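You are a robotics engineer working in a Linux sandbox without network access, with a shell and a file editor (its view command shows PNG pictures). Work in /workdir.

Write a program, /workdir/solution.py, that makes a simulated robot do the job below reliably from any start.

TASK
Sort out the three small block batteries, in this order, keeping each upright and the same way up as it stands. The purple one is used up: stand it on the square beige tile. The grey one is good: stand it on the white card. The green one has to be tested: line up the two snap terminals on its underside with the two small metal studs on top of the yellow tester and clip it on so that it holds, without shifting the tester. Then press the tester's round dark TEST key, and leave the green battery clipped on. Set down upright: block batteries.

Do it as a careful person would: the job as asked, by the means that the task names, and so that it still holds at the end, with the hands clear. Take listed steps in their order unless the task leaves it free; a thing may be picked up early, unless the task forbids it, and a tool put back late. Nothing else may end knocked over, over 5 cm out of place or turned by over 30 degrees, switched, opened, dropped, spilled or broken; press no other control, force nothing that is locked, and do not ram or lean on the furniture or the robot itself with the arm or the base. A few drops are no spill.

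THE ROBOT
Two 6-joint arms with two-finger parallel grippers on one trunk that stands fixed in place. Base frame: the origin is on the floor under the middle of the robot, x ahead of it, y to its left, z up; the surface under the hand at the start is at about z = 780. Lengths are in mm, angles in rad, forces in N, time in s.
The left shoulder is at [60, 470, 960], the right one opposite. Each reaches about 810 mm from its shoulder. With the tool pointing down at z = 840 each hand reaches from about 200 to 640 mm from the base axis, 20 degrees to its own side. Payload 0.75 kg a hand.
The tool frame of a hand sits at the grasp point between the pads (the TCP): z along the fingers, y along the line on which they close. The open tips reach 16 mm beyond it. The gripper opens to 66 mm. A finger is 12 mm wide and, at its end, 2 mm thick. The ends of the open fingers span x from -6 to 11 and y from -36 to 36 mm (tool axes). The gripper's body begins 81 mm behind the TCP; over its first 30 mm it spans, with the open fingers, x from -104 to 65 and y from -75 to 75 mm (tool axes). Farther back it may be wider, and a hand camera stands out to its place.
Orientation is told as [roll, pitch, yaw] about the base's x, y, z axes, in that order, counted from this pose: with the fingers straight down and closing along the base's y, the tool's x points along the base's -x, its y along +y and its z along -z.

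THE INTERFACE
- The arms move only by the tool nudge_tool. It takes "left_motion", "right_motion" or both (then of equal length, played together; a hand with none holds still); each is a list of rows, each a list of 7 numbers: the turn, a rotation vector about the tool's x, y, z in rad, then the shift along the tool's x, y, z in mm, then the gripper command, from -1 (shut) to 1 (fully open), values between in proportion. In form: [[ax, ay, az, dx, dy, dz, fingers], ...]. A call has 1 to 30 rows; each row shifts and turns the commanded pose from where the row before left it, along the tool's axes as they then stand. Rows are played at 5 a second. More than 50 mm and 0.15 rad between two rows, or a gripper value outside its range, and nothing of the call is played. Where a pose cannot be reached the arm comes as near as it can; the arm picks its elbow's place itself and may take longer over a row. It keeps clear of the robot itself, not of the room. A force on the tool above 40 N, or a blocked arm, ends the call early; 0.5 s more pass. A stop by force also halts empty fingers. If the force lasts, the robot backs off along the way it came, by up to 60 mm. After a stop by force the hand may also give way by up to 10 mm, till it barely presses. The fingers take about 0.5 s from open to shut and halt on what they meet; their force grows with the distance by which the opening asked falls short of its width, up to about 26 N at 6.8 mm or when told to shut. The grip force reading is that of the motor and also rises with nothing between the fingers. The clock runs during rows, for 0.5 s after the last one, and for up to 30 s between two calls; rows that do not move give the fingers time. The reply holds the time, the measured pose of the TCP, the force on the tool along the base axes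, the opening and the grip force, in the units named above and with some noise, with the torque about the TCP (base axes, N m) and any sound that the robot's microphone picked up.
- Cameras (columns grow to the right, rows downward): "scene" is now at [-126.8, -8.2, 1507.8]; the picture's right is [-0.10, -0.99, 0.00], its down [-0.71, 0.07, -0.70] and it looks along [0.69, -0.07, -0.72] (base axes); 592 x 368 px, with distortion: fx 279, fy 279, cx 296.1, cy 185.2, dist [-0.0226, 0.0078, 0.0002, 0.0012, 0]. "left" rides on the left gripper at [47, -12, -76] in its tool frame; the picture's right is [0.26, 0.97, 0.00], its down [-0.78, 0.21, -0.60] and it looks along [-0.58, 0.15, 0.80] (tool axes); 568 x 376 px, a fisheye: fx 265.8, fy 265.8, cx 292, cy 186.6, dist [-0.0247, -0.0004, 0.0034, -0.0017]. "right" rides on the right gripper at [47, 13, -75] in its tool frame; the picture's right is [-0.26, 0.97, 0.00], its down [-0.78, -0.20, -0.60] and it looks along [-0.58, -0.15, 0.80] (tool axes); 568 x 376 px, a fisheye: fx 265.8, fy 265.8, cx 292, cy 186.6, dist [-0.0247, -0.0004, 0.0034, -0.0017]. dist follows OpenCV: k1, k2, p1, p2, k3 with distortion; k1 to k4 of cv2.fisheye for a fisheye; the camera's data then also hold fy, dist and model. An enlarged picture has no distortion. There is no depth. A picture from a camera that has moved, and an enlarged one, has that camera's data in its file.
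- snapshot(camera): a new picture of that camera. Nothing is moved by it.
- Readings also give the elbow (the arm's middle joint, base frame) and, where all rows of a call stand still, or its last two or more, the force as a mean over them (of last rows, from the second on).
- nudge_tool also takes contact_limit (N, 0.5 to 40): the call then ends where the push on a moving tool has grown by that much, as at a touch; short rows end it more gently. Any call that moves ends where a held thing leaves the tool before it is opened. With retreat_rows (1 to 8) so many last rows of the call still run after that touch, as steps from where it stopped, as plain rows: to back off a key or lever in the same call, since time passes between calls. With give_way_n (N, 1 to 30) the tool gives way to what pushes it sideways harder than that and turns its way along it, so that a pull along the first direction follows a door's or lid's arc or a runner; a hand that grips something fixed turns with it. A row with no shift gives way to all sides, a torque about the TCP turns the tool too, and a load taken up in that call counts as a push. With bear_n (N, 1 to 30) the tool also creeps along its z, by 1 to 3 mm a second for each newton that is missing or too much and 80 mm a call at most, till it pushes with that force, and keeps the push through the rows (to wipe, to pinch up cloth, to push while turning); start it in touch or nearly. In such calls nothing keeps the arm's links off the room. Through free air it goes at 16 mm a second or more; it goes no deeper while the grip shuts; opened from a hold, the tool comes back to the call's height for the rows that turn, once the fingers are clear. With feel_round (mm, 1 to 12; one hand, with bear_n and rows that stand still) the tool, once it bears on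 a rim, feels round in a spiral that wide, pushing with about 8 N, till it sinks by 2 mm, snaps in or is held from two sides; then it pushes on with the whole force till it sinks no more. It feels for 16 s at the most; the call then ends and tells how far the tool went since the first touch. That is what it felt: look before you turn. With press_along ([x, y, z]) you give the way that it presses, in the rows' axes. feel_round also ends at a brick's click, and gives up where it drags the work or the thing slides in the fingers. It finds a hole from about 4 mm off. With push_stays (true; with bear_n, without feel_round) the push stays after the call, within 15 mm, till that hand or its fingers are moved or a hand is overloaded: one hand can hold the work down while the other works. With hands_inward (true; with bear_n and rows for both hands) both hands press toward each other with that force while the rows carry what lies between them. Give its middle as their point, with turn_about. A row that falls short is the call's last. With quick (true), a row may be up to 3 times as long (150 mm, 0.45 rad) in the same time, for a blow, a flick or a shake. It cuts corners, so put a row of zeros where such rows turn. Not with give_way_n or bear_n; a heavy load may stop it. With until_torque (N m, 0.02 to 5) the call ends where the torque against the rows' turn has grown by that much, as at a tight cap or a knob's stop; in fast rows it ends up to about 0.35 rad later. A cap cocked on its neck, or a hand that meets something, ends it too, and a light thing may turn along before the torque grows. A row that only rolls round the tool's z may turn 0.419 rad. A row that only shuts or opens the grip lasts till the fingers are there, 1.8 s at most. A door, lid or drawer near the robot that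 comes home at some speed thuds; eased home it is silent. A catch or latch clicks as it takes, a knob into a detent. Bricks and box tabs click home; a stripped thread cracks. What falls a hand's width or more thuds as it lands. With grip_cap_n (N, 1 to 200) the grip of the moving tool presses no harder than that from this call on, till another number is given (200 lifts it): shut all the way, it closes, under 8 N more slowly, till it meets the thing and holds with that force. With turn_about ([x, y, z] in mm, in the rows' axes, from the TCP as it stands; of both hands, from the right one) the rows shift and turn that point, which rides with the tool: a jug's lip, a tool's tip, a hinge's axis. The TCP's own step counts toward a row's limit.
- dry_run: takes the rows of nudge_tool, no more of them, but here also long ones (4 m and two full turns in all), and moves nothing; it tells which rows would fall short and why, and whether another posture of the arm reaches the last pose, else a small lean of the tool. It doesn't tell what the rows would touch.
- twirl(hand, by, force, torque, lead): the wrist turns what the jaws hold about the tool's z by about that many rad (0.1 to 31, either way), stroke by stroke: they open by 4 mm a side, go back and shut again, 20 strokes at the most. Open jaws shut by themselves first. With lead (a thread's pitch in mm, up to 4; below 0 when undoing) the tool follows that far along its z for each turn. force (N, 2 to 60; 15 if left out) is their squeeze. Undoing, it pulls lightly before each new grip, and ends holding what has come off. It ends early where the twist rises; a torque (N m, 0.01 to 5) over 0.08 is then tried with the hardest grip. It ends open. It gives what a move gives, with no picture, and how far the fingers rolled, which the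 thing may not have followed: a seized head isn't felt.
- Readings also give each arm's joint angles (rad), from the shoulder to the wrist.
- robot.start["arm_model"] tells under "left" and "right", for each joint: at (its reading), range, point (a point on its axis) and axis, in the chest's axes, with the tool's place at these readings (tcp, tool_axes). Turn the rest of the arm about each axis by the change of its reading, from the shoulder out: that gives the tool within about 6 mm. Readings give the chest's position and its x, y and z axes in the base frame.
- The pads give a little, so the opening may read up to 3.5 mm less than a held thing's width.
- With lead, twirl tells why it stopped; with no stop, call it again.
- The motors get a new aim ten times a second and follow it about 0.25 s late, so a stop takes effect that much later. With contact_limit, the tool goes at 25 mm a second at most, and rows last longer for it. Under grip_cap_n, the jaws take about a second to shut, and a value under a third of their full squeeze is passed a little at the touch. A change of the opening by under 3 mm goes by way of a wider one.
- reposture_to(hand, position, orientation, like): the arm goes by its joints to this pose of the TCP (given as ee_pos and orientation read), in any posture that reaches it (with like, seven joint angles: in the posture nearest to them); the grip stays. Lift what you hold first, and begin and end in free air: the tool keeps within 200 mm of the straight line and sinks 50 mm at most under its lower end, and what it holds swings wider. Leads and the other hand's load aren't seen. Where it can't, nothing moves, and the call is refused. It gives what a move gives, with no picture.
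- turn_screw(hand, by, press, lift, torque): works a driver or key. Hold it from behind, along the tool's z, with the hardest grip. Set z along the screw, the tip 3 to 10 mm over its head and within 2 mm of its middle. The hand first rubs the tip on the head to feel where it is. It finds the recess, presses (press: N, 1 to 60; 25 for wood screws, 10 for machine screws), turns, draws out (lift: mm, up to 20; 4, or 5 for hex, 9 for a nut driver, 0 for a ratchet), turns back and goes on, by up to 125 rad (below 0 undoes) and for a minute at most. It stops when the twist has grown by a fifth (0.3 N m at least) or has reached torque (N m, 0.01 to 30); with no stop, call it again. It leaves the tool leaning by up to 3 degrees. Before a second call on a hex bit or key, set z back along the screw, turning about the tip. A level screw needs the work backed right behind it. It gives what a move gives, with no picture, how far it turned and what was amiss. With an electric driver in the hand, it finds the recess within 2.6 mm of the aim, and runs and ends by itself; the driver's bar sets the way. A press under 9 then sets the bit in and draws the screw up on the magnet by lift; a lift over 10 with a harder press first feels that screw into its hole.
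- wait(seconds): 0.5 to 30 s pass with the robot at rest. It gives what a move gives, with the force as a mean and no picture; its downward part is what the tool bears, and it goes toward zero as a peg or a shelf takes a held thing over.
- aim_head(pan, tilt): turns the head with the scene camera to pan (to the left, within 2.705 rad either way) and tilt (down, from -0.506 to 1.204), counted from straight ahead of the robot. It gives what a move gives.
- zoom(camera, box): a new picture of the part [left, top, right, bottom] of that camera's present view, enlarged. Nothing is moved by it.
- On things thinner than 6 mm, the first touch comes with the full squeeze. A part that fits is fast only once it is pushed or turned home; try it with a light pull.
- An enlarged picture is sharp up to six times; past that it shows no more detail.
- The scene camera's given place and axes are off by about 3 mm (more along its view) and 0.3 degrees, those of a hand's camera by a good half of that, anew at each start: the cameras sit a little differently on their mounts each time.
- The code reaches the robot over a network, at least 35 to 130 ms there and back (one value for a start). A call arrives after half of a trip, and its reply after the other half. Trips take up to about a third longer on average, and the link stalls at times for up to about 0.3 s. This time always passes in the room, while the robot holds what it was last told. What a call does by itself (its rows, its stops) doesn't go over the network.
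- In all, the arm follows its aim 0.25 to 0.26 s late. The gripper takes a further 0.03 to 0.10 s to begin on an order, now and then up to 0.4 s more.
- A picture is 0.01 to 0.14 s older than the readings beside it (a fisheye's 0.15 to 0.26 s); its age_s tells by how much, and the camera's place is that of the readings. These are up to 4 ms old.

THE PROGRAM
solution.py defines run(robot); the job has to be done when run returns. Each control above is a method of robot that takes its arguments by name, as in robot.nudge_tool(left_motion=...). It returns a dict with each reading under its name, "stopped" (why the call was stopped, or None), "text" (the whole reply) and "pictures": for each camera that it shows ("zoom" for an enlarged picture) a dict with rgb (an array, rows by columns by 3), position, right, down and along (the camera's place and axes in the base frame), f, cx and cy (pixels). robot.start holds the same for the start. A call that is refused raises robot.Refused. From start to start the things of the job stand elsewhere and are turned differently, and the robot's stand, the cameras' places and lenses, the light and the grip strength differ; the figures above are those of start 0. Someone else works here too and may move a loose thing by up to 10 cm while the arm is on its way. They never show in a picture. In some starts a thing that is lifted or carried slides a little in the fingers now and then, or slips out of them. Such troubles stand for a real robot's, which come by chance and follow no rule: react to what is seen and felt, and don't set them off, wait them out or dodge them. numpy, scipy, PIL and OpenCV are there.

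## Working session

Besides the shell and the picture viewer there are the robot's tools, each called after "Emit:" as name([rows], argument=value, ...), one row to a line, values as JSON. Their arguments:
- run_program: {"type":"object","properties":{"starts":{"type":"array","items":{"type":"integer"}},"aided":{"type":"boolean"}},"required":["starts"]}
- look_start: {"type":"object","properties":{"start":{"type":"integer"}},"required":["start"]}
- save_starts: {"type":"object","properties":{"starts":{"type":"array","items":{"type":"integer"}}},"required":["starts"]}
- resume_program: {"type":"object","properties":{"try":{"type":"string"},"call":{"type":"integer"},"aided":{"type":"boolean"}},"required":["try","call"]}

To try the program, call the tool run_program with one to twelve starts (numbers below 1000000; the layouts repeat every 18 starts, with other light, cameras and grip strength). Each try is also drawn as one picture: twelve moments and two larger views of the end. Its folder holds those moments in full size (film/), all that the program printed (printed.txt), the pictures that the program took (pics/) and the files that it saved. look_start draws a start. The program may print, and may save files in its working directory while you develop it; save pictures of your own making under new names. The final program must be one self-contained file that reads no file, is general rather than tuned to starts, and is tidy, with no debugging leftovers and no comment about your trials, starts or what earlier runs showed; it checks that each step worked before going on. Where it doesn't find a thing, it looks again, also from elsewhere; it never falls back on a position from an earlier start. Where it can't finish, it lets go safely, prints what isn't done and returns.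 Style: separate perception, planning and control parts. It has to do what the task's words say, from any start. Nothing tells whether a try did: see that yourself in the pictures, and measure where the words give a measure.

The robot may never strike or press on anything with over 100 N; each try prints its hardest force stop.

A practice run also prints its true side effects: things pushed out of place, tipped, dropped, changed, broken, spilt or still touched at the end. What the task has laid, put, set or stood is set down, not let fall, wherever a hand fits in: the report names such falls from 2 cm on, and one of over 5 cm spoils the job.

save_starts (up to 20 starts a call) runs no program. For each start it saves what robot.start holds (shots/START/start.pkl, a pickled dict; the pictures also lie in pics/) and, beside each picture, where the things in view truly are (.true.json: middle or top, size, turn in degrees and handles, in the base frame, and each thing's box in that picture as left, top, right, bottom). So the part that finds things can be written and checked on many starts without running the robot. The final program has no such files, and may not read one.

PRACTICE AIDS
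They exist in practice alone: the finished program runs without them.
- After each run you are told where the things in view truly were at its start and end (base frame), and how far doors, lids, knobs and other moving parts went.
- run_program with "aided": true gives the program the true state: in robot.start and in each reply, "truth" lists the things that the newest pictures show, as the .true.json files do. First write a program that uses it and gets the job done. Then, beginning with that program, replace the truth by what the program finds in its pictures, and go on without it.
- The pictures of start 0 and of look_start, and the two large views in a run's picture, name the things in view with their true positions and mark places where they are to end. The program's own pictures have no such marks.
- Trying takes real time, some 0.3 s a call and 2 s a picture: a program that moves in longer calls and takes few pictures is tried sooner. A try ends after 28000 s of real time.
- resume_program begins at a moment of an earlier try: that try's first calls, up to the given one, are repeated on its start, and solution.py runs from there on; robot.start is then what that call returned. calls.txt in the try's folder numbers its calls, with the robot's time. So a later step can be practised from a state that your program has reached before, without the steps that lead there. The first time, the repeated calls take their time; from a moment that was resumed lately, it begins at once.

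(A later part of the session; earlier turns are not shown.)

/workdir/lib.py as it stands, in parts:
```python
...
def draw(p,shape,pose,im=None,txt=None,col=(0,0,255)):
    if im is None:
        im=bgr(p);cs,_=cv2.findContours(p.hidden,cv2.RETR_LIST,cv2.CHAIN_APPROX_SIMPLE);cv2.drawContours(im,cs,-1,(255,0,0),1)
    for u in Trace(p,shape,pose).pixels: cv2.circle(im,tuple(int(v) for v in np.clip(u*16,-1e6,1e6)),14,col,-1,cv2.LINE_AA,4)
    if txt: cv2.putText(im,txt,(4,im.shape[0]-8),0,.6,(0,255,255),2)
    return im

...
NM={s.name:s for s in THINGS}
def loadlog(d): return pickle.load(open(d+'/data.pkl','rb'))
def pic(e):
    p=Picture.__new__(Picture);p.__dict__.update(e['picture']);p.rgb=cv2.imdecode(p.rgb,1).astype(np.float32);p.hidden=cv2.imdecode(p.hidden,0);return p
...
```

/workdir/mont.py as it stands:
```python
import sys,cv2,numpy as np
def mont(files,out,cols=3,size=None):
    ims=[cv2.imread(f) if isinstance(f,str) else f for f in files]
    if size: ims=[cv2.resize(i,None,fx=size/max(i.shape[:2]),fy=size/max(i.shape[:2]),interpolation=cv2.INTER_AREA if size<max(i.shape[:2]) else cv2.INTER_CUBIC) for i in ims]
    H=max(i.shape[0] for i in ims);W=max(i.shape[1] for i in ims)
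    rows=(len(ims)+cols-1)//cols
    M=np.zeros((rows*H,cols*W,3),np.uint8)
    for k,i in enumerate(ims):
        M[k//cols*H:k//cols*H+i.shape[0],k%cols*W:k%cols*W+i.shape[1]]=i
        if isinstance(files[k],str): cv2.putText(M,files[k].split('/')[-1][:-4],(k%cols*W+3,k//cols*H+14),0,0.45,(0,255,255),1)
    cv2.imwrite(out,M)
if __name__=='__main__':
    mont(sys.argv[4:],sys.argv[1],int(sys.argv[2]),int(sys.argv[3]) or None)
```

```bash
cd /workdir && cat src/l_plan.py src/p_arm.py
```

```text
# ======================================================================================
# Planning: grasps and room for the hand
# ======================================================================================

GRASP_HEIGHT = 13.0             # of the TCP over a battery's middle
HOVER = 50.0
CARRY_ROOM = 14.0
LEANS = np.radians([0, 10, 18, 26, 34])


@dataclass
class Grasp:
    held: np.ndarray            # the battery's pose in the tool's frame
    width: float
    gap: float                  # the opening with which the fingers go round it
    goal: np.ndarray            # the battery's pose when set down


def distance_to(shape, pose, points):
    outside = np.abs(transform(inverse(pose), points)) - shape.size / 2
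    return float((np.linalg.norm(np.maximum(outside, 0), axis=1) + np.minimum(outside.max(1), 0)).min())


def clearance(points, others):
    return min((distance_to(shape, pose, points) for shape, pose in others.items()), default=np.inf)


def hold_of(heading, lean):
    """The pose in the tool's frame of an upright battery; heading counts from the battery's own x."""
    return inverse(tool_pose(UP * GRASP_HEIGHT, [0.0, -lean, heading]))


def posture_cost(kin, tool):
    """How ill a tool pose suits the arm, there and with the hand raised."""
    spare = min(kin.spare_reach(tool), kin.spare_reach(shifted(tool, UP * HOVER)))
    twist = abs(kin.angles(tool)[2] - kin.bearing(tool[:3, 3]))
    return 1e3 * (spare < 10) + 0.004 * max(55 - spare, 0) ** 2 + twist ** 2 + 1e3 * (twist > 2.6)


def room_cost(tool, gap, others):
    room = clearance(transform(tool, hand_points(gap)), others)
    return 0.08 * max(16 - room, 0) ** 2


def plan_grasp(kin, pose, goals, others):
    """The best way to take a standing battery to one of these goal poses."""
    options = []
    for quarter in range(4):
        width = BATTERY_SIZE[1 - quarter % 2]
        for lean in LEANS:
            held = hold_of(quarter * np.pi / 2, lean)
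            pick = pose @ inverse(held)
            gap = min((width + spare for spare in (24.0, 18.0, 13.0)),
                      key=lambda gap: room_cost(pick, gap, others) - 0.25 * gap)
            cost = posture_cost(kin, pick) + room_cost(pick, gap, others) + 0.25 * (width - gap) + 4 * lean
            cost += 1.0 * (width > BATTERY_SIZE[0])
            for goal in goals:
                place = goal @ inverse(held)
                twist = abs(kin.angles(place)[2] - kin.angles(pick)[2])
                total = cost + posture_cost(kin, place) + room_cost(place, width + 14, others) + 0.3 * twist
                options.append((total, Grasp(held, width, gap, goal)))
    return min(options, key=lambda option: option[0])


def goals_on(plate, pose):
    top = pose[2, 3] + plate.size[2] / 2
    return [PURPLE.standing(pose[:3, 3], yaw, top) for yaw in np.radians(np.arange(0, 360, 20))]


def goals_on_tester(pose):
    return [pose @ level_pose(SOCKET + UP * BATTERY_SIZE[2] / 2, yaw) for yaw in (0.0, np.pi)]


def plan_press(kin, key, others):
    """The cost and the tool's pose with which the shut fingers best touch the key."""
    options = []
    for twist in np.radians(np.arange(-90, 91, 22.5)):
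        for lean in LEANS:
            tool = tool_pose(key, [0.0, -lean, kin.bearing(key) + twist])
            tool = tool @ make_pose(None, [-min(20 * lean, 4.0), 0.0, -TIP])
            options.append((posture_cost(kin, tool) + room_cost(tool, 0.0, others) + 4 * lean, tool))
    return min(options, key=lambda option: option[0])


def plan_carry(kin, start, goal, held, others):
    """Tool poses that carry a battery from start to just over goal, low over whatever lies between."""
    body = np.vstack([transform(held, battery_points()), hand_points(BATTERY_SIZE[1])])
    first, last = start @ inverse(held), goal @ inverse(held)
    across = np.cross(UP, unit(last[:3, 3] - first[:3, 3]))
    line = [first] + kin.line(first, last, 12.0)
    along = np.linspace(0, 1, len(line))
    options = []
    for detour in (0.0, -35.0, 35.0, -70.0, 70.0):
        way = [shifted(pose, across * detour * np.sin(np.pi * share) + UP * (first[2, 3] - pose[2, 3]))
               for pose, share in zip(line, along)]
        lifts = np.array([least_lift(transform(pose, body), others) for pose in way])
        steps = np.abs(np.arange(len(way))[:, None] - np.arange(len(way)))
        lifts = (lifts - 10.0 * np.maximum(steps - 1, 0)).max(1)
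        way = [shifted(pose, UP * lift) for pose, lift in zip(way, lifts)]
        lack = max(0.0, 10 - min(kin.spare_reach(pose) for pose in way))
        options.append((lifts.max() + 0.5 * lifts.mean() + 0.1 * abs(detour) + 3 * lack, way))
    return min(options, key=lambda option: option[0])[1]


def battery_points():
    grid = np.stack(np.meshgrid(*[np.linspace(-0.5, 0.5, 3)] * 3), -1).reshape(-1, 3)
    return grid * BATTERY_SIZE


def least_lift(points, others):
    """How far these points have to be raised to be well clear of the table and the other things."""
    lift = TABLE + CARRY_ROOM - points[:, 2].min()
    while clearance(points + UP * lift, others) < CARRY_ROOM + 2:
        lift += 3.0
    return lift


# ======================================================================================
# Control: one arm
# ======================================================================================

SHOULDER = 1
FRICTION = np.array([2.7, 19.5, 5.4, 1.8, 3.0, 3.4]) * 1e-3         # how far each joint trails its aim, in rad
STIFFNESS = np.array([150.0, 200.0, 230.0, 40.0, 40.0, 10.0]) * 1e3     # N mm per rad
DAMPING = np.array([30.0, 120.0, 60.0, 20.0, 20.0, 10.0])           # mm of miss that a rad of joint motion is worth
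MISS_WEIGHTS = np.array([1.0, 1.0, 1.0, 70.0, 70.0, 70.0])
SLACK = 8e-4
PUSH_STEP = 2.0


class Trouble(Exception):
    """A step did not work out."""


class Arm:
    """Moves a soft arm accurately. reading is the tool's pose as the motors tell it, pose the true one."""

    def __init__(self, robot, side):
        start = robot.start
        self.robot, self.side = robot, side
        self.kin = Kinematics(start["arm_model"][side],
                              make_pose(np.array(start["chest axes"]).T, start["chest position"]))
        self.joints = np.array(start[f"{side}_joint angles"])[MOVING_JOINTS]
        self.error = np.zeros(6)
        self.opening = FULL_GAP
        self.pushing = 0.0
        self.heard = ""
        self._take(start)
        self._forget_aim()

    def _take(self, reply):
        self.reply = reply
        self.reading = tool_pose(reply[f"{self.side}_ee_pos"], reply[f"{self.side}_orientation"])
        self.joints = self.kin.solve(self.reading, self.joints)
        self.gap = reply[f"{self.side}_finger_gap"]
        self.force = np.array(reply[f"{self.side}_contact_force"])
        self.heard += " ".join(line for line in reply["text"].splitlines() if line.startswith("heard"))

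    def _forget_aim(self):
        self.aim, self.ways, self.pushing = self.joints.copy(), np.zeros(6), 0.0

    def _error_axes(self, pose):
        return np.kron(np.eye(2), turn(UP * self.kin.bearing(pose[:3, 3])))

    @property
    def pose(self):
        return displaced(self.reading, self._error_axes(self.reading) @ self.error)

    @property
    def holds(self):
        return self.opening == 0 and self.gap > 0.6 * BATTERY_SIZE[0]

    def reading_for(self, pose):
        return displaced(pose, -self._error_axes(pose) @ self.error)

    def locate(self, pose):
        """Takes this as the tool's true pose from now on."""
        self.error = self._error_axes(self.reading).T @ difference(self.reading, pose)

    def _send(self, aims, rest=1):
        """Plays joint aims as rows, and so many rows that stand still."""
        fingers = float(np.clip(2 * self.opening / FULL_GAP - 1, -1, 1))
        poses = [self.kin.forward(aim)[0] for aim in (self.aim, *aims)]
        rows = []
        for before, after in zip(poses, poses[1:]):
            step = inverse(before) @ after
            spin = Rotation.from_matrix(step[:3, :3]).as_rotvec()
            rows.append([*map(float, spin), *map(float, step[:3, 3]), fingers])
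        rows += [[0.0] * 6 + [fingers]] * rest
        self.aim = aims[-1] if aims else self.aim
        for first in range(0, len(rows), 30):
            self._take(self.robot.nudge_tool(**{f"{self.side}_motion": rows[first:first + 30]}))
            LOG("send", arm=self)
            if self.reply["stopped"]:
                self._forget_aim()
                raise Trouble(f"the {self.side} arm was stopped: {self.reply['stopped']}")

    def _follow(self, path):
        """Takes the joints along a path, leading each by its friction the way it is to go."""
        sag = self.aim - self.joints - self.ways * FRICTION
        reached, aims = self.joints, []
        for wanted in path:
            change = wanted - reached
            moves = (change * self.ways > 0) | (np.abs(change) > SLACK)
            self.ways = np.where(moves, np.sign(change), self.ways)
            reached = np.where(moves, wanted, reached)
            aims.append(reached + sag + self.ways * FRICTION)
        self._send(aims)

    def _correct(self, target, turn_back=5e-3):
        """Takes up a small miss. The sticky shoulder is turned back only for more than turn_back (rad)."""
        miss = difference(self.reading, target)
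        miss[3:] -= np.clip(miss[3:], -0.005, 0.005)
        jacobian = self.kin.forward(self.joints)[1] * MISS_WEIGHTS[:, None]
        for damping in (DAMPING, DAMPING + 1e5 * np.eye(6)[SHOULDER]):
            change = np.linalg.solve(jacobian.T @ jacobian + np.diag(damping ** 2), jacobian.T @ (miss * MISS_WEIGHTS))
            if not 0 < -change[SHOULDER] * self.ways[SHOULDER] < turn_back:
                break
        self._follow([self.joints + change])

    def travel(self, poses, step=24.0):
        """Goes through true poses along straight lines."""
        readings = [self.reading] + [self.kin.within_reach(self.reading_for(pose)) for pose in poses]
        path = [self.joints]
        for start, end in zip(readings, readings[1:]):
            for reading in self.kin.line(start, end, step):
                path.append(self.kin.solve(reading, path[-1]))
        self._follow(path[1:])

    def move(self, pose, step=24.0, tolerance=3.0):
        """Goes to a true pose, and corrects till it is within tolerance (mm)."""
        target = self.kin.within_reach(self.reading_for(pose))
        for _ in range(5):
            miss = np.linalg.norm(difference(self.reading, target) * MISS_WEIGHTS)
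            if miss < tolerance:
                return
            if miss < 6.0:
                self._correct(target)
            else:
                self.travel([pose], step)
        LOG("miss", miss=difference(self.reading, target))
        if np.linalg.norm(difference(self.reading, target)[:3]) > tolerance + 4.0:
            raise Trouble(f"the {self.side} hand does not get to its place")

    def rest(self, seconds=0.5):
        self._take(self.robot.wait(seconds=seconds))

    def open_to(self, gap):
        self.opening = gap
        self._send([], rest=3)

    def push(self, force):
        """Adds to the downward push (N), sharing it among the joints so that nothing pushes sideways."""
        levers = self.kin.forward(self.joints)[1][2]
        self.pushing += force
        self._send([self.aim - force * levers / STIFFNESS])

    def _turn_shoulder_down(self):
        """Takes up the shoulder's friction, so that the next small step down is followed at once."""
        down = -np.sign(self.kin.forward(self.joints)[1][2, SHOULDER])
        slack = (down - self.ways[SHOULDER]) * FRICTION[SHOULDER]
        self.ways[SHOULDER] = down
        self._send([self.aim + 0.9 * slack * np.eye(6)[SHOULDER]], rest=0)

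    def press(self, pose, force, depth, sound=None):
        """Sinks along the vertical through the pose till it bears with this force (N) or hears the sound.

        Tells whether it met anything by the time it was depth (mm) below the pose.
        """
        line = self.reading_for(pose)
        self._turn_shoulder_down()
        self.heard, self.pushing, stalled = "", 0.0, False
        while self.pushing < force and self.force[2] < force + 15 and not (sound and sound in self.heard):
            above = self.reading[2, 3] - line[2, 3]
            if above < -depth:
                return False
            if stalled:
                self.push(PUSH_STEP)
            else:
                self._correct(shifted(line, UP * (above - 2.0)), turn_back=np.inf)
            LOG("press", miss=difference(line, self.reading), pushing=self.pushing)
            stalled = line[2, 3] + above - self.reading[2, 3] < 0.7
            if not stalled:
                self.pushing = 0.0
        return True

    def ease(self):
        """Takes the push off."""
        self.push(-self.pushing - 1.0)
        self.pushing = 0.0
```

```bash
cd /workdir && cat src/t_job.py src/dev_log.py lib.py
```

```text
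# ======================================================================================
# The job
# ======================================================================================

ATTEMPTS = 6
TRAVEL_HEIGHT = 925.0


class Job:
    def __init__(self, robot):
        self.eyes = Eyes(robot)
        self.arms = [Arm(robot, "left"), Arm(robot, "right")]
        self.world = {}
        self.attempt = 0
        self.held = None            # a held battery's pose in the tool's frame
        self.origin = None          # where it was taken from
        self.clipped = False
        self.tested = False

    def run(self):
        """Does the steps in their order, and returns those that are not done."""
        steps = [("stand the purple battery on the tile", lambda: self.stands_on(PURPLE, TILE),
                  lambda: self.stand_on(PURPLE, TILE)),
                 ("stand the grey battery on the card", lambda: self.stands_on(GREY, CARD),
                  lambda: self.stand_on(GREY, CARD)),
                 ("clip the green battery onto the tester", self.is_clipped, self.clip_on),
                 ("press the TEST key", lambda: self.tested, self.press_key)]
        self.look_round()
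        for number, (_, is_done, act) in enumerate(steps):
            self.attempt = 0
            while not is_done():
                if self.attempt == ATTEMPTS:
                    return [text for text, _, _ in steps[number:]]
                try:
                    act()
                except Trouble as trouble:
                    print(f"Trying again: {trouble}.")
                    self.let_go()
                self.attempt += 1
                self.look_round()
        return [text for text, is_done, _ in steps if not is_done()]

    # ---- Looking ----

    def look_round(self):
        for arm in self.arms:
            self.park(arm)
        self.eyes.face_table()
        self.world = self.eyes.survey(self.world)
        LOG("world", world={s.name: p for s, p in self.world.items()})

    def where(self, shape):
        if shape not in self.world:
            raise Trouble(f"the {shape.name} is not found")
        return self.world[shape]

    def others(self, shape):
        return {other: pose for other, pose in self.world.items() if other is not shape}

    def sight(self, arm, shape, reach=22.0, doubt=12.0, in_front=None):
        """Finds the hand's true place by a thing that its camera sees, and returns that thing's pose in its frame."""
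        arm.rest()
        seen = self.eyes.from_hand(arm, shape, self.world[shape], reach, doubt, in_front)
        if seen is None or flat_distance((arm.pose @ seen)[:3, 3], self.world[shape][:3, 3]) > reach + 3 * self.attempt:
            raise Trouble(f"the {shape.name} is not where it was")
        arm.locate(self.world[shape] @ inverse(seen))
        LOG("look", arm=arm, shape=shape, error=arm.error.copy(), seen=seen, held=self.held, world=self.world[shape])
        return seen

    def check_hold(self, arm, shape):
        arm.rest()
        if not arm.holds:
            raise Trouble(f"the {shape.name} is not in the fingers")
        held = self.eyes.in_hand(arm, shape, self.held)
        LOG("held", held=held, before=self.held, shape=shape)
        self.held = self.held if held is None else held

    def stands_on(self, battery, plate):
        return (battery in self.world and plate in self.world
                and covers(plate, self.world[plate], self.world[battery][:3, 3], 16.0))

    def is_clipped(self):
        return (self.clipped and GREEN in self.world and TESTER in self.world
                and flat_distance(self.world[GREEN][:3, 3], transform(self.world[TESTER], SOCKET)) < 6.0)

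    # ---- Moving ----

    def rise(self, arm):
        if arm.pose[2, 3] < TRAVEL_HEIGHT - 15:
            arm.travel([shifted(arm.pose, UP * (TRAVEL_HEIGHT - arm.pose[2, 3]))], step=14.0)

    def park(self, arm):
        place = tool_pose([330.0, np.sign(arm.kin.shoulder[1]) * 600.0, 1000.0], [0.0, 0.0, 0.0])
        if flat_distance(arm.pose[:3, 3], place[:3, 3]) > 40:
            self.rise(arm)
            arm.travel([place])

    def approach(self, arm, tool, height):
        """Comes down from above to this height over a tool pose."""
        arm.travel([shifted(tool, UP * max(TRAVEL_HEIGHT - tool[2, 3], height + 20)), shifted(tool, UP * height)])

    def pick(self, battery, goals):
        """Takes the battery with the hand and the grasp that best suit one of these goals."""
        pose = self.where(battery)
        (_, grasp), arm = min(((plan_grasp(arm.kin, pose, goals, self.others(battery)), arm) for arm in self.arms),
                              key=lambda option: option[0][0])
        tool = pose @ inverse(grasp.held)
        LOG("grasp", shape=battery, side=arm.side, angles=arm.kin.angles(tool), width=grasp.width, gap=grasp.gap)
        arm.opening = grasp.gap
        self.approach(arm, tool, HOVER + 5)
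        self.sight(arm, battery)
        arm.move(shifted(tool, UP * 36), tolerance=2.5)
        self.sight(arm, battery, 8.0, 3.0)
        arm.move(shifted(tool, UP * 36), tolerance=2.5)
        arm.move(tool, step=9.0, tolerance=2.0)
        self.held, self.origin = self.sight(arm, battery, 8.0, 3.0), pose
        arm.open_to(0.0)
        if abs(arm.gap + 1.0 - grasp.width) > 3.0:
            arm.open_to(grasp.gap)
            raise Trouble(f"the fingers did not shut squarely on the {battery.name}")
        self.check_hold(arm, battery)
        return arm, grasp.goal

    def carry(self, arm, battery, goal):
        way = plan_carry(arm.kin, arm.pose @ self.held, goal, self.held, self.others(battery))
        arm.move(way[0], step=8.0, tolerance=5.0)
        arm.travel(way[1:], step=15.0)
        self.check_hold(arm, battery)

    def release(self, arm):
        arm.ease()
        arm.open_to(arm.gap + 20.0)
        self.held = None
        self.rise(arm)

    def let_go(self):
        """Stands a battery that is still held back where it came from."""
        for arm in self.arms:
            if arm.holds:
                battery = min(BATTERIES, key=lambda shape: flat_distance(self.world.get(shape, np.eye(4))[:3, 3], self.origin[:3, 3]))
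                self.carry(arm, battery, self.origin)
                arm.press(self.origin @ inverse(self.held), 4.0, 15.0)
                self.release(arm)

    # ---- The steps ----

    def stand_on(self, battery, plate):
        arm, goal = self.pick(battery, goals_on(plate, self.where(plate)))
        self.carry(arm, battery, goal)
        self.sight(arm, plate, in_front=self.held)
        arm.move(shifted(goal, UP * 9) @ inverse(self.held), tolerance=4.0)
        if not arm.press(goal @ inverse(self.held), 4.0, 10.0):
            raise Trouble(f"the {battery.name} does not meet the {plate.name}")
        self.world[battery] = goal
        self.release(arm)

    def clip_on(self):
        arm, goal = self.pick(GREEN, goals_on_tester(self.where(TESTER)))
        heading = turn(UP * arm.kin.angles(goal @ inverse(self.held))[2])
        self.carry(arm, GREEN, shifted(goal, heading @ [20.0, 0.0, 0.0]))
        self.sight(arm, TESTER, in_front=self.held)
        arm.move(shifted(goal, heading @ [20.0, 0.0, 18.0]) @ inverse(self.held), tolerance=4.0)
        self.sight(arm, TESTER, 8.0, 4.0, self.held)
        for _ in range(3):
            arm.move(shifted(goal, UP * 10) @ inverse(self.held), tolerance=2.0)
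            self.check_hold(arm, GREEN)
            self.sight(arm, TESTER, 5.0, 0.7, self.held)
            arm.press(goal @ inverse(self.held), 12.0, 8.0, "snap")
            LOG("clip", off=difference(goal, arm.pose @ self.held), pushing=arm.pushing, heard=arm.heard)
            if "snap" in arm.heard:
                self.clipped, self.world[GREEN] = True, goal
                arm.push(4.0)
                self.release(arm)
                return
            arm.ease()
        raise Trouble("the green battery does not snap on")

    def press_key(self):
        key = transform(self.where(TESTER), KEY)
        (_, tool), arm = min(((plan_press(arm.kin, key, self.others(TESTER)), arm) for arm in self.arms),
                             key=lambda option: option[0][0] + (not option[1].error.any()))
        arm.opening = 0.0
        self.approach(arm, tool, 60.0)
        self.sight(arm, TESTER, in_front=inverse(arm.pose) @ self.world[GREEN])
        arm.move(shifted(tool, UP * 12), step=12.0, tolerance=2.0)
        self.sight(arm, TESTER, 8.0, 2.0, inverse(arm.pose) @ self.world[GREEN])
        arm.press(tool, 6.0, 8.0)
        self.tested = "click" in arm.heard
        LOG("key", off=difference(tool, arm.pose), heard=arm.heard)
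        arm.ease()
        self.rise(arm)


def run(robot):
    undone = Job(robot).run()
    print("Not done: " + "; ".join(undone) + "." if undone else "The job is done.")

import pickle, traceback
_LOG=[]
def LOG(tag,**kw):
    if 'arm' in kw:
        a=kw.pop('arm');kw.update(side=a.side,aim=a.aim.copy(),joints=a.joints.copy(),reading=a.reading.copy(),pose=a.pose,ways=a.ways.copy(),gap=a.gap,force=a.force,
            torque=a.reply[a.side+'_ft_torque'],t=a.reply['time_s'],text=a.reply['text'],stopped=a.reply['stopped'],truth=a.reply.get('truth'))
    if 'picture' in kw:
        p=kw['picture'];d=dict(p.__dict__);d['rgb']=cv2.imencode('.png',p.rgb.astype(np.uint8))[1];d['hidden']=cv2.imencode('.png',p.hidden)[1];kw['picture']=d
    if 'shape' in kw: kw['shape']=kw['shape'].name
    if 'fit' in kw: kw['fit']=kw['fit'] and dict(kw['fit'].__dict__)
    _LOG.append(dict(tag=tag,call=_N[0],**kw))
    D=np.array([1,1,1,57,57,57])
    if tag=='held':
        if kw['held'] is None: print(' unseen in hand',_N)
        elif np.abs(difference(kw['before'],kw['held'])*D).max()>3.5: print(' slid',_N,difference(kw['before'],kw['held'])*D)
    if tag in('clip','key'): print(' ',tag,_N,kw['off']*D,kw.get('pushing'),kw['heard'])
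    if tag=='miss': print(' miss',_N,kw['miss']*D)
_N=[0]
class _Proxy:
    def __init__(s,r): s._r=r;s.start=r.start;s.Refused=r.Refused
    def __getattr__(s,n):
        f=getattr(s._r,n)
        def g(**kw):
            _N[0]+=1;r=f(**kw)
            extra=[l for l in r['text'].split('\n') if not l.startswith(('time_s','left_','right_','chest','head pan')) and l.strip() and 'joints allow' not in l and 'stops so far' not in l] if n not in('zoom','snapshot') else []
            _LOG.append(dict(tag='call',call=_N[0],name=n,t=r.get('time_s'),extra=extra,truth=r.get('truth'),kw=kw))
            if extra and extra not in(['heard: snap'],['heard: click']): print('  [%d %s] %s'%(_N[0],n,' | '.join(extra)[:300]))
            return r
        return g
np.set_printoptions(precision=1,suppress=True,linewidth=200)
_run=run
def run(robot):
    try: _run(_Proxy(robot))
    except Exception: traceback.print_exc()
    finally: pickle.dump(dict(log=_LOG,model=robot.start['arm_model'],truth=robot.start.get('truth')),open('data.pkl','wb'))
import glob,pickle,json,os,sys
_src=''.join(open(f).read() for f in sorted(glob.glob('/workdir/src/[a-z]_*.py')))
exec(compile(_src,'core','exec'))
from mont import mont
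np.set_printoptions(precision=2,suppress=True,linewidth=200)
def loadrun(d):
    D=pickle.load(open(d+'/data.pkl','rb'))
    for p in D['pics']:
        if 'pic' in p and p['pic']['rgb'].ndim==1: p['pic']['rgb']=cv2.imdecode(p['pic']['rgb'],1)
    return D
def bgr(p): return np.ascontiguousarray(p.rgb[:,:,::-1].astype(np.uint8))
SH={'purple block battery':PURPLE,'grey block battery':GREY,'green block battery':GREEN,'fuse and battery tester':TESTER,'ceramic tile':TILE,'job card':CARD}
def truth(D,n): t=D['truth'][n];return SH[n].standing(t['centre'],np.radians(t['yaw']))
def draw(p,shape,pose,im=None,txt=None,col=(0,0,255)):
    if im is None:
        im=bgr(p);cs,_=cv2.findContours(p.hidden,cv2.RETR_LIST,cv2.CHAIN_APPROX_SIMPLE);cv2.drawContours(im,cs,-1,(255,0,0),1)
    for u in Trace(p,shape,pose).pixels: cv2.circle(im,tuple(int(v) for v in np.clip(u*16,-1e6,1e6)),14,col,-1,cv2.LINE_AA,4)
    if txt: cv2.putText(im,txt,(4,im.shape[0]-8),0,.6,(0,255,255),2)
    return im

def LOG(*a,**k): pass
NM={s.name:s for s in THINGS}
def loadlog(d): return pickle.load(open(d+'/data.pkl','rb'))
def pic(e):
    p=Picture.__new__(Picture);p.__dict__.update(e['picture']);p.rgb=cv2.imdecode(p.rgb,1).astype(np.float32);p.hidden=cv2.imdecode(p.hidden,0);return p
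D57=np.array([1,1,1,57.3,57.3,57.3])
def fpic(f):
    d=json.load(open(f.replace('.png','.json')));d['rgb']=cv2.imread(f)[:,:,::-1];return Picture(d)
```

```bash
cd /workdir && cat showm.py tr.py rel.py res.py; ls runs runs/012* ; ls runs/012*/* | head -40; nproc; free -g
```

```text
from lib import *
# showm.py cols size run:a-b ...
ims=[]
for a in sys.argv[3:]:
    d,r=a.split(':');lo,hi=map(int,r.split('-'))
    for e in loadlog('runs/'+d)['log']:
        if 'picture' in e and lo<=e['call']<=hi:
            p=pic(e);f=e.get('fit')
            if f: ims.append(draw(p,NM[e['shape']],f['pose'],txt='%d %s %.2f %.2f %.2f'%(e['call'],e['tag'],f['support'],f['weakest'],f['in_view'])))
            else: ims.append(cv2.putText(bgr(p),'%d %s %s'%(e['call'],e['tag'],e.get('shape')),(4,20),0,.6,(0,255,255),2))
c=int(sys.argv[1]);print(len(ims));mont(ims[:c*4],'pics/m.png',min(c,len(ims)),int(sys.argv[2]))
from lib import *
d=sys.argv[1];a=int(sys.argv[2]);b=int(sys.argv[3]);names=sys.argv[4:]
np.set_printoptions(precision=1)
for e in loadlog(d)['log']:
    if a<=e['call']<=b:
        if e['tag']=='send': print(e['call'],'%.1f'%e['t'],'pos',e['reading'][:3,3],'lead',(e['aim']-e['joints'])*1e3,e['ways'].astype(int),'F',e['force'],'gap',e['gap'])
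        if e['tag']=='call' and e['truth'] and names:
            print('     ',e['call'],e['name'],[(t['name'][:6],t['centre'],t.get('yaw'),t.get('tilt')) for t in e['truth'] if any(n in t['name'] for n in names)],e['extra'])
from lib import *
np.set_printoptions(precision=1)
for d in sys.argv[1:]:
    L=loadlog(d)['log'];tr=None
    for e in L:
        if e['tag']=='call' and e['truth']: tr={t['name']:t for t in e['truth']}
        if e['tag']=='look' and e['shape']=='tester' and e.get('held') is not None and 'green block battery' in tr:
            t=tr['fuse and battery tester'];g=tr['green block battery'];T=level_pose([*t['centre'][:2],793],np.radians(t['yaw']))
            est=T@inverse(e['seen'])@e['held'];tool=T@inverse(e['seen']);hd=turn(UP*tool_angles(tool)[2])
            print(d[-8:],e['call'],'err(fwd,left,up)',(est[:3,3]-g['centre'])@hd,'tilt est',np.degrees(np.cross(UP,est[:3,2])@hd)[:2],'true',g['tilt'],'lean %.0f'%np.degrees(tool_angles(tool)[1]),'gap',e['gap'],'bias',e['error']*D57)
# per-edge residuals of the tester model, mm (positive: picture's edge lies outside the model's)
from lib import *
from collections import defaultdict
R=defaultdict(list);shape=NM[sys.argv[1]]
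for d in sys.argv[2:]:
    for e in loadlog(d)['log']:
        if e['tag'] in('from_hand','in_hand') and e['shape']==shape.name and e['fit']['in_view']>.45:
            p=pic(e);f=fit_shape(p,shape,e['fit']['pose'],free_in_space(12,.08),(1.5,1,.6,.5))
            if f.support<.9: continue
            t=Trace(p,shape,f.pose);o,st=nearest_steps(p,t,1.0);ok=p.shows(t.pixels)&(st>8)
            E=shape.edges(f.pose,p.eye)
            for k,ed in enumerate(E):
                m=ok&(t.edge==k)
                if m.sum()>=5:
                    c=ed.points.mean(0);n=ed.outward[0]
                    mark=k>=len(E)-len(shape.markings)
                    key=('mark',k-len(E),tuple(np.round(c[:2]))) if mark else ('top' if ed.tint==BRIGHTNESS and shape is not GREY else 'body',tuple(np.round(c/(shape.size/2)).astype(int)))
                    R[key].append(np.median(o[m]/t.scales[m]))
for k in sorted(R,key=str): print(str(k).replace('np.int64','').replace('np.float64',''),len(R[k]),'%.2f +- %.2f'%(np.mean(R[k]),np.std(R[k])))
runs:
002_start0
003_start0
004_start0
004_start2
005_start1
005_start14
005_start4
005_start7
006_start1
006_start14
006_start4
006_start7
007_start0
008_start0
009_start1
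009_start2
009_start3
010_start2
011_start1
011_start2
011_start3
011_start4
011_start5
011_start6
012_start10
012_start2
012_start4
012_start7
012_start8
012_start9

runs/012_start10:
calls.txt
data.pkl
film
film.png
pics
printed.txt
solution.py

runs/012_start2:
calls.txt
data.pkl
film
film.png
pics
printed.txt
solution.py

runs/012_start4:
calls.txt
data.pkl
film
film.png
pics
printed.txt
solution.py

runs/012_start7:
calls.txt
data.pkl
film
film.png
pics
printed.txt
solution.py

runs/012_start8:
calls.txt
data.pkl
film
film.png
pics
printed.txt
solution.py

runs/012_start9:
calls.txt
data.pkl
film
film.png
pics
printed.txt
solution.py
runs/012_start10/calls.txt
runs/012_start10/data.pkl
runs/012_start10/film.png
runs/012_start10/printed.txt
runs/012_start10/solution.py
runs/012_start2/calls.txt
runs/012_start2/data.pkl
runs/012_start2/film.png
runs/012_start2/printed.txt
runs/012_start2/solution.py
runs/012_start4/calls.txt
runs/012_start4/data.pkl
runs/012_start4/film.png
runs/012_start4/printed.txt
runs/012_start4/solution.py
runs/012_start7/calls.txt
runs/012_start7/data.pkl
runs/012_start7/film.png
runs/012_start7/printed.txt
runs/012_start7/solution.py
runs/012_start8/calls.txt
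runs/012_start8/data.pkl
runs/012_start8/film.png
runs/012_start8/printed.txt
runs/012_start8/solution.py
runs/012_start9/calls.txt
runs/012_start9/data.pkl
runs/012_start9/film.png
runs/012_start9/printed.txt
runs/012_start9/solution.py

runs/012_start10/film:
00_0s.png
01_21s.png
02_31s.png
03_47s.png
04_63s.png
05_80s.png
06_94s.png
07_107s.png
2
               total        used        free      shared  buff/cache   available
Mem:               3           0           3           0           0           3
Swap:              0           0           0
```

```bash
cd /workdir && cat > showg.py <<'E'
from lib import *
# showg.py cols size shape tags runs...
ims=[]
for d in sys.argv[5:]:
    for e in loadlog(d)['log']:
        if 'picture' in e and e['tag'] in sys.argv[4].split(',') and sys.argv[3] in e.get('shape',''):
            p=pic(e);f=e.get('fit')
            if f: ims.append(draw(p,NM[e['shape']],f['pose'],txt='%s %d %.2f %.2f'%(d.split('_start')[-1],e['call'],f['support'],f['weakest'])))
c=int(sys.argv[1]);print(len(ims));mont(ims[:c*5],'pics/m.png',min(c,len(ims)),int(sys.argv[2]))
E
python3 showg.py 5 380 grey from_hand,in_hand runs/012_start7 runs/012_start2 runs/012_start8 runs/012_start9
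```

```text
20
```

View /workdir/pics/m.png

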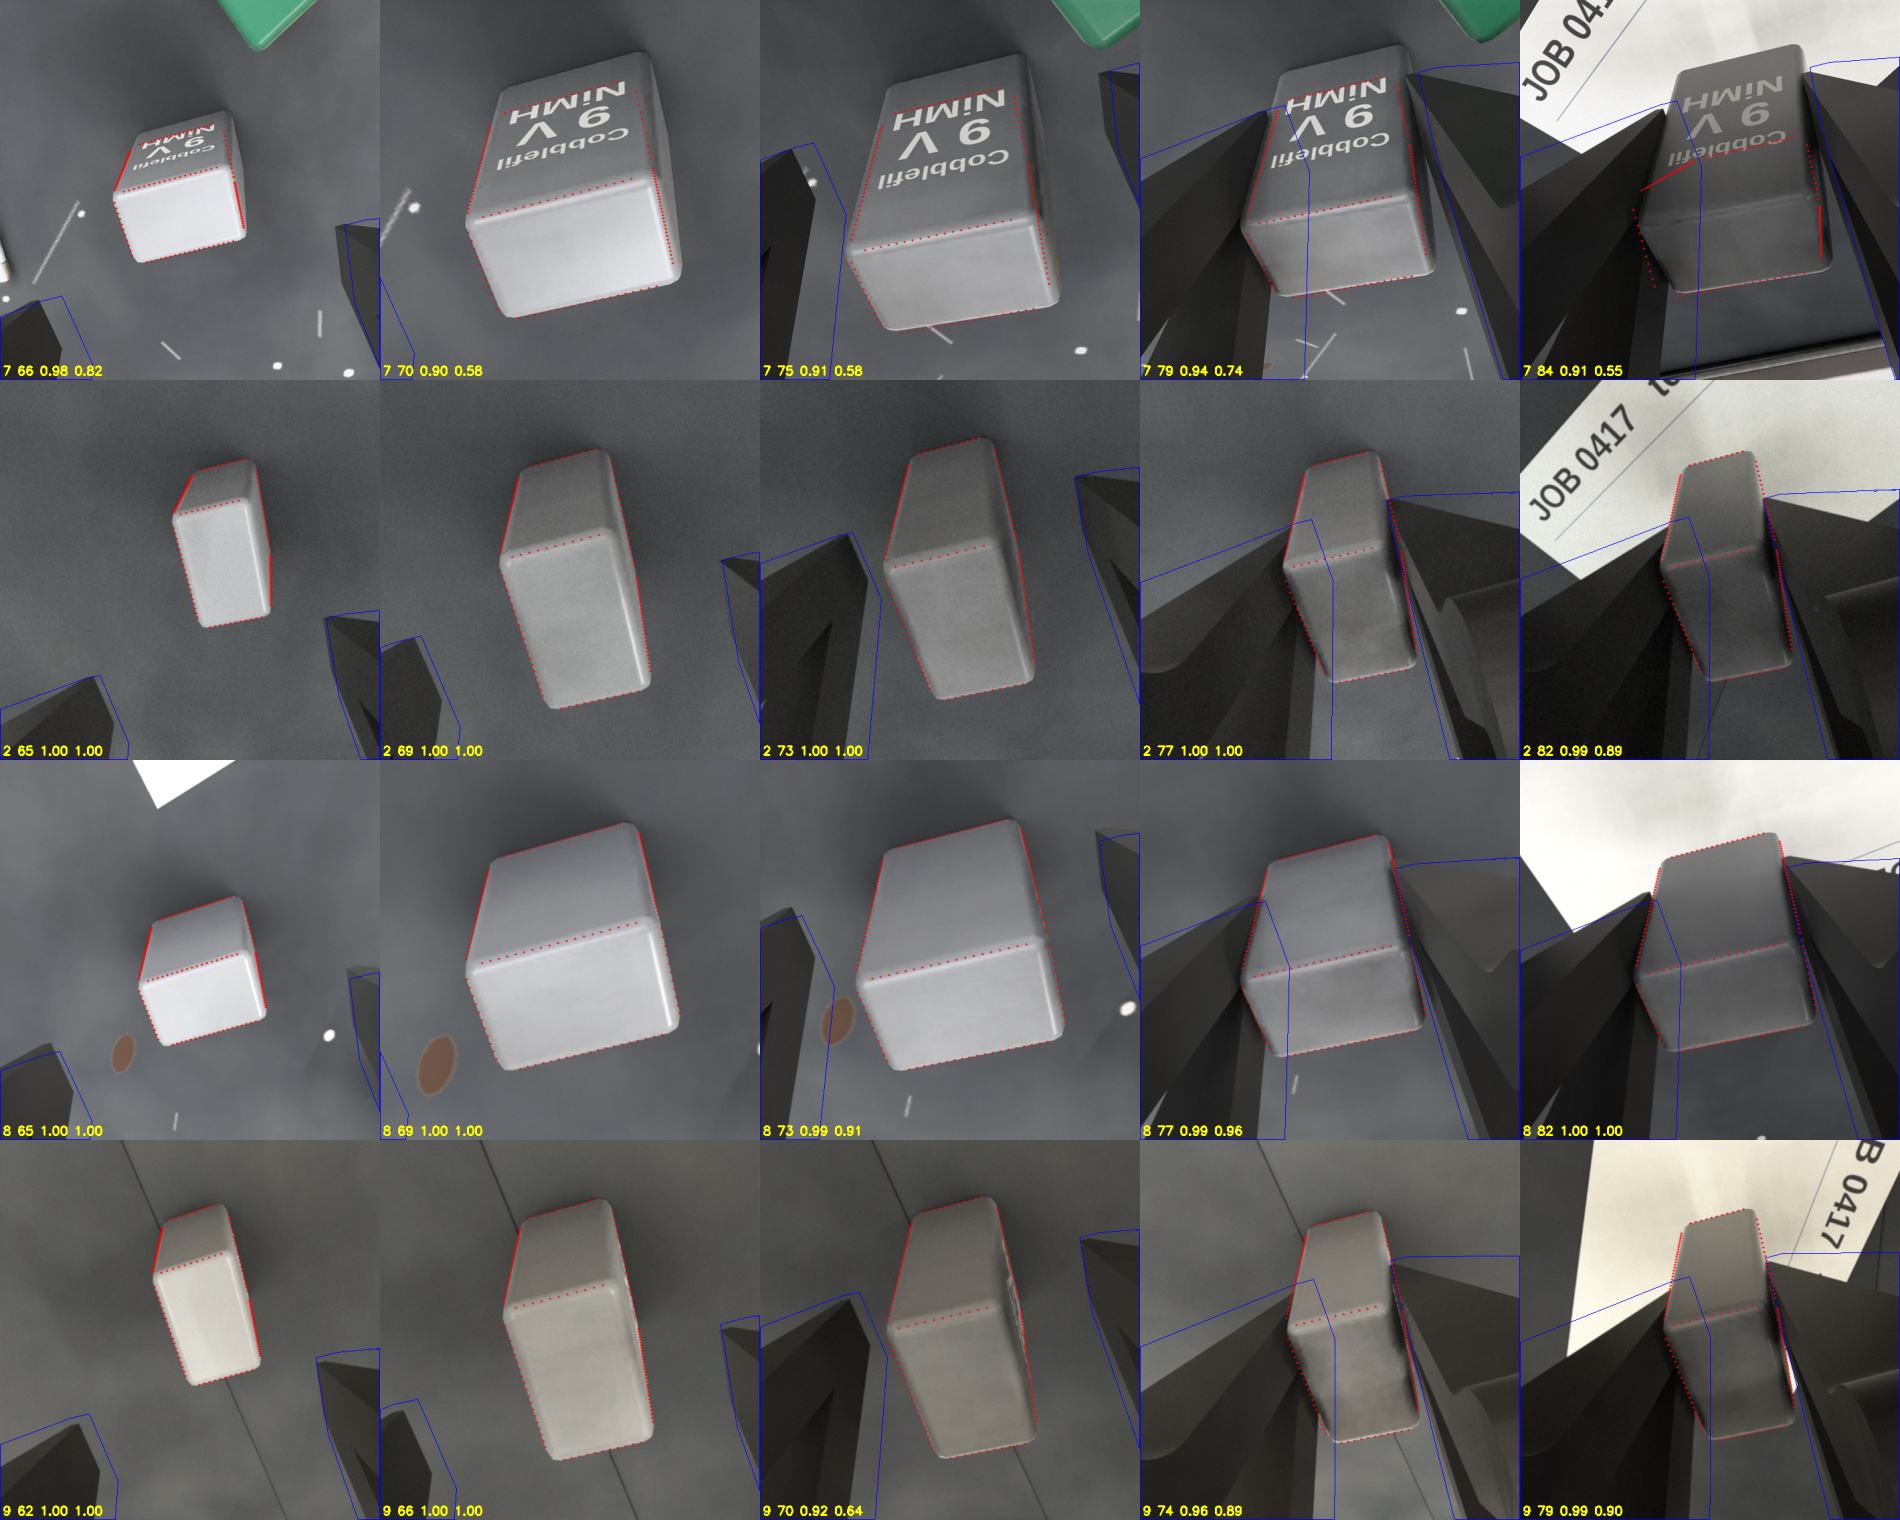

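```bash
cd /workdir && python3 showg.py 6 310 purple in_hand runs/011* runs/012* && cp pics/m.png pics/m1.png && python3 showg.py 6 310 green in_hand runs/011_start{1,2,3,5,6} runs/012_start{4,8,9,10}
```

```text
24
31
```

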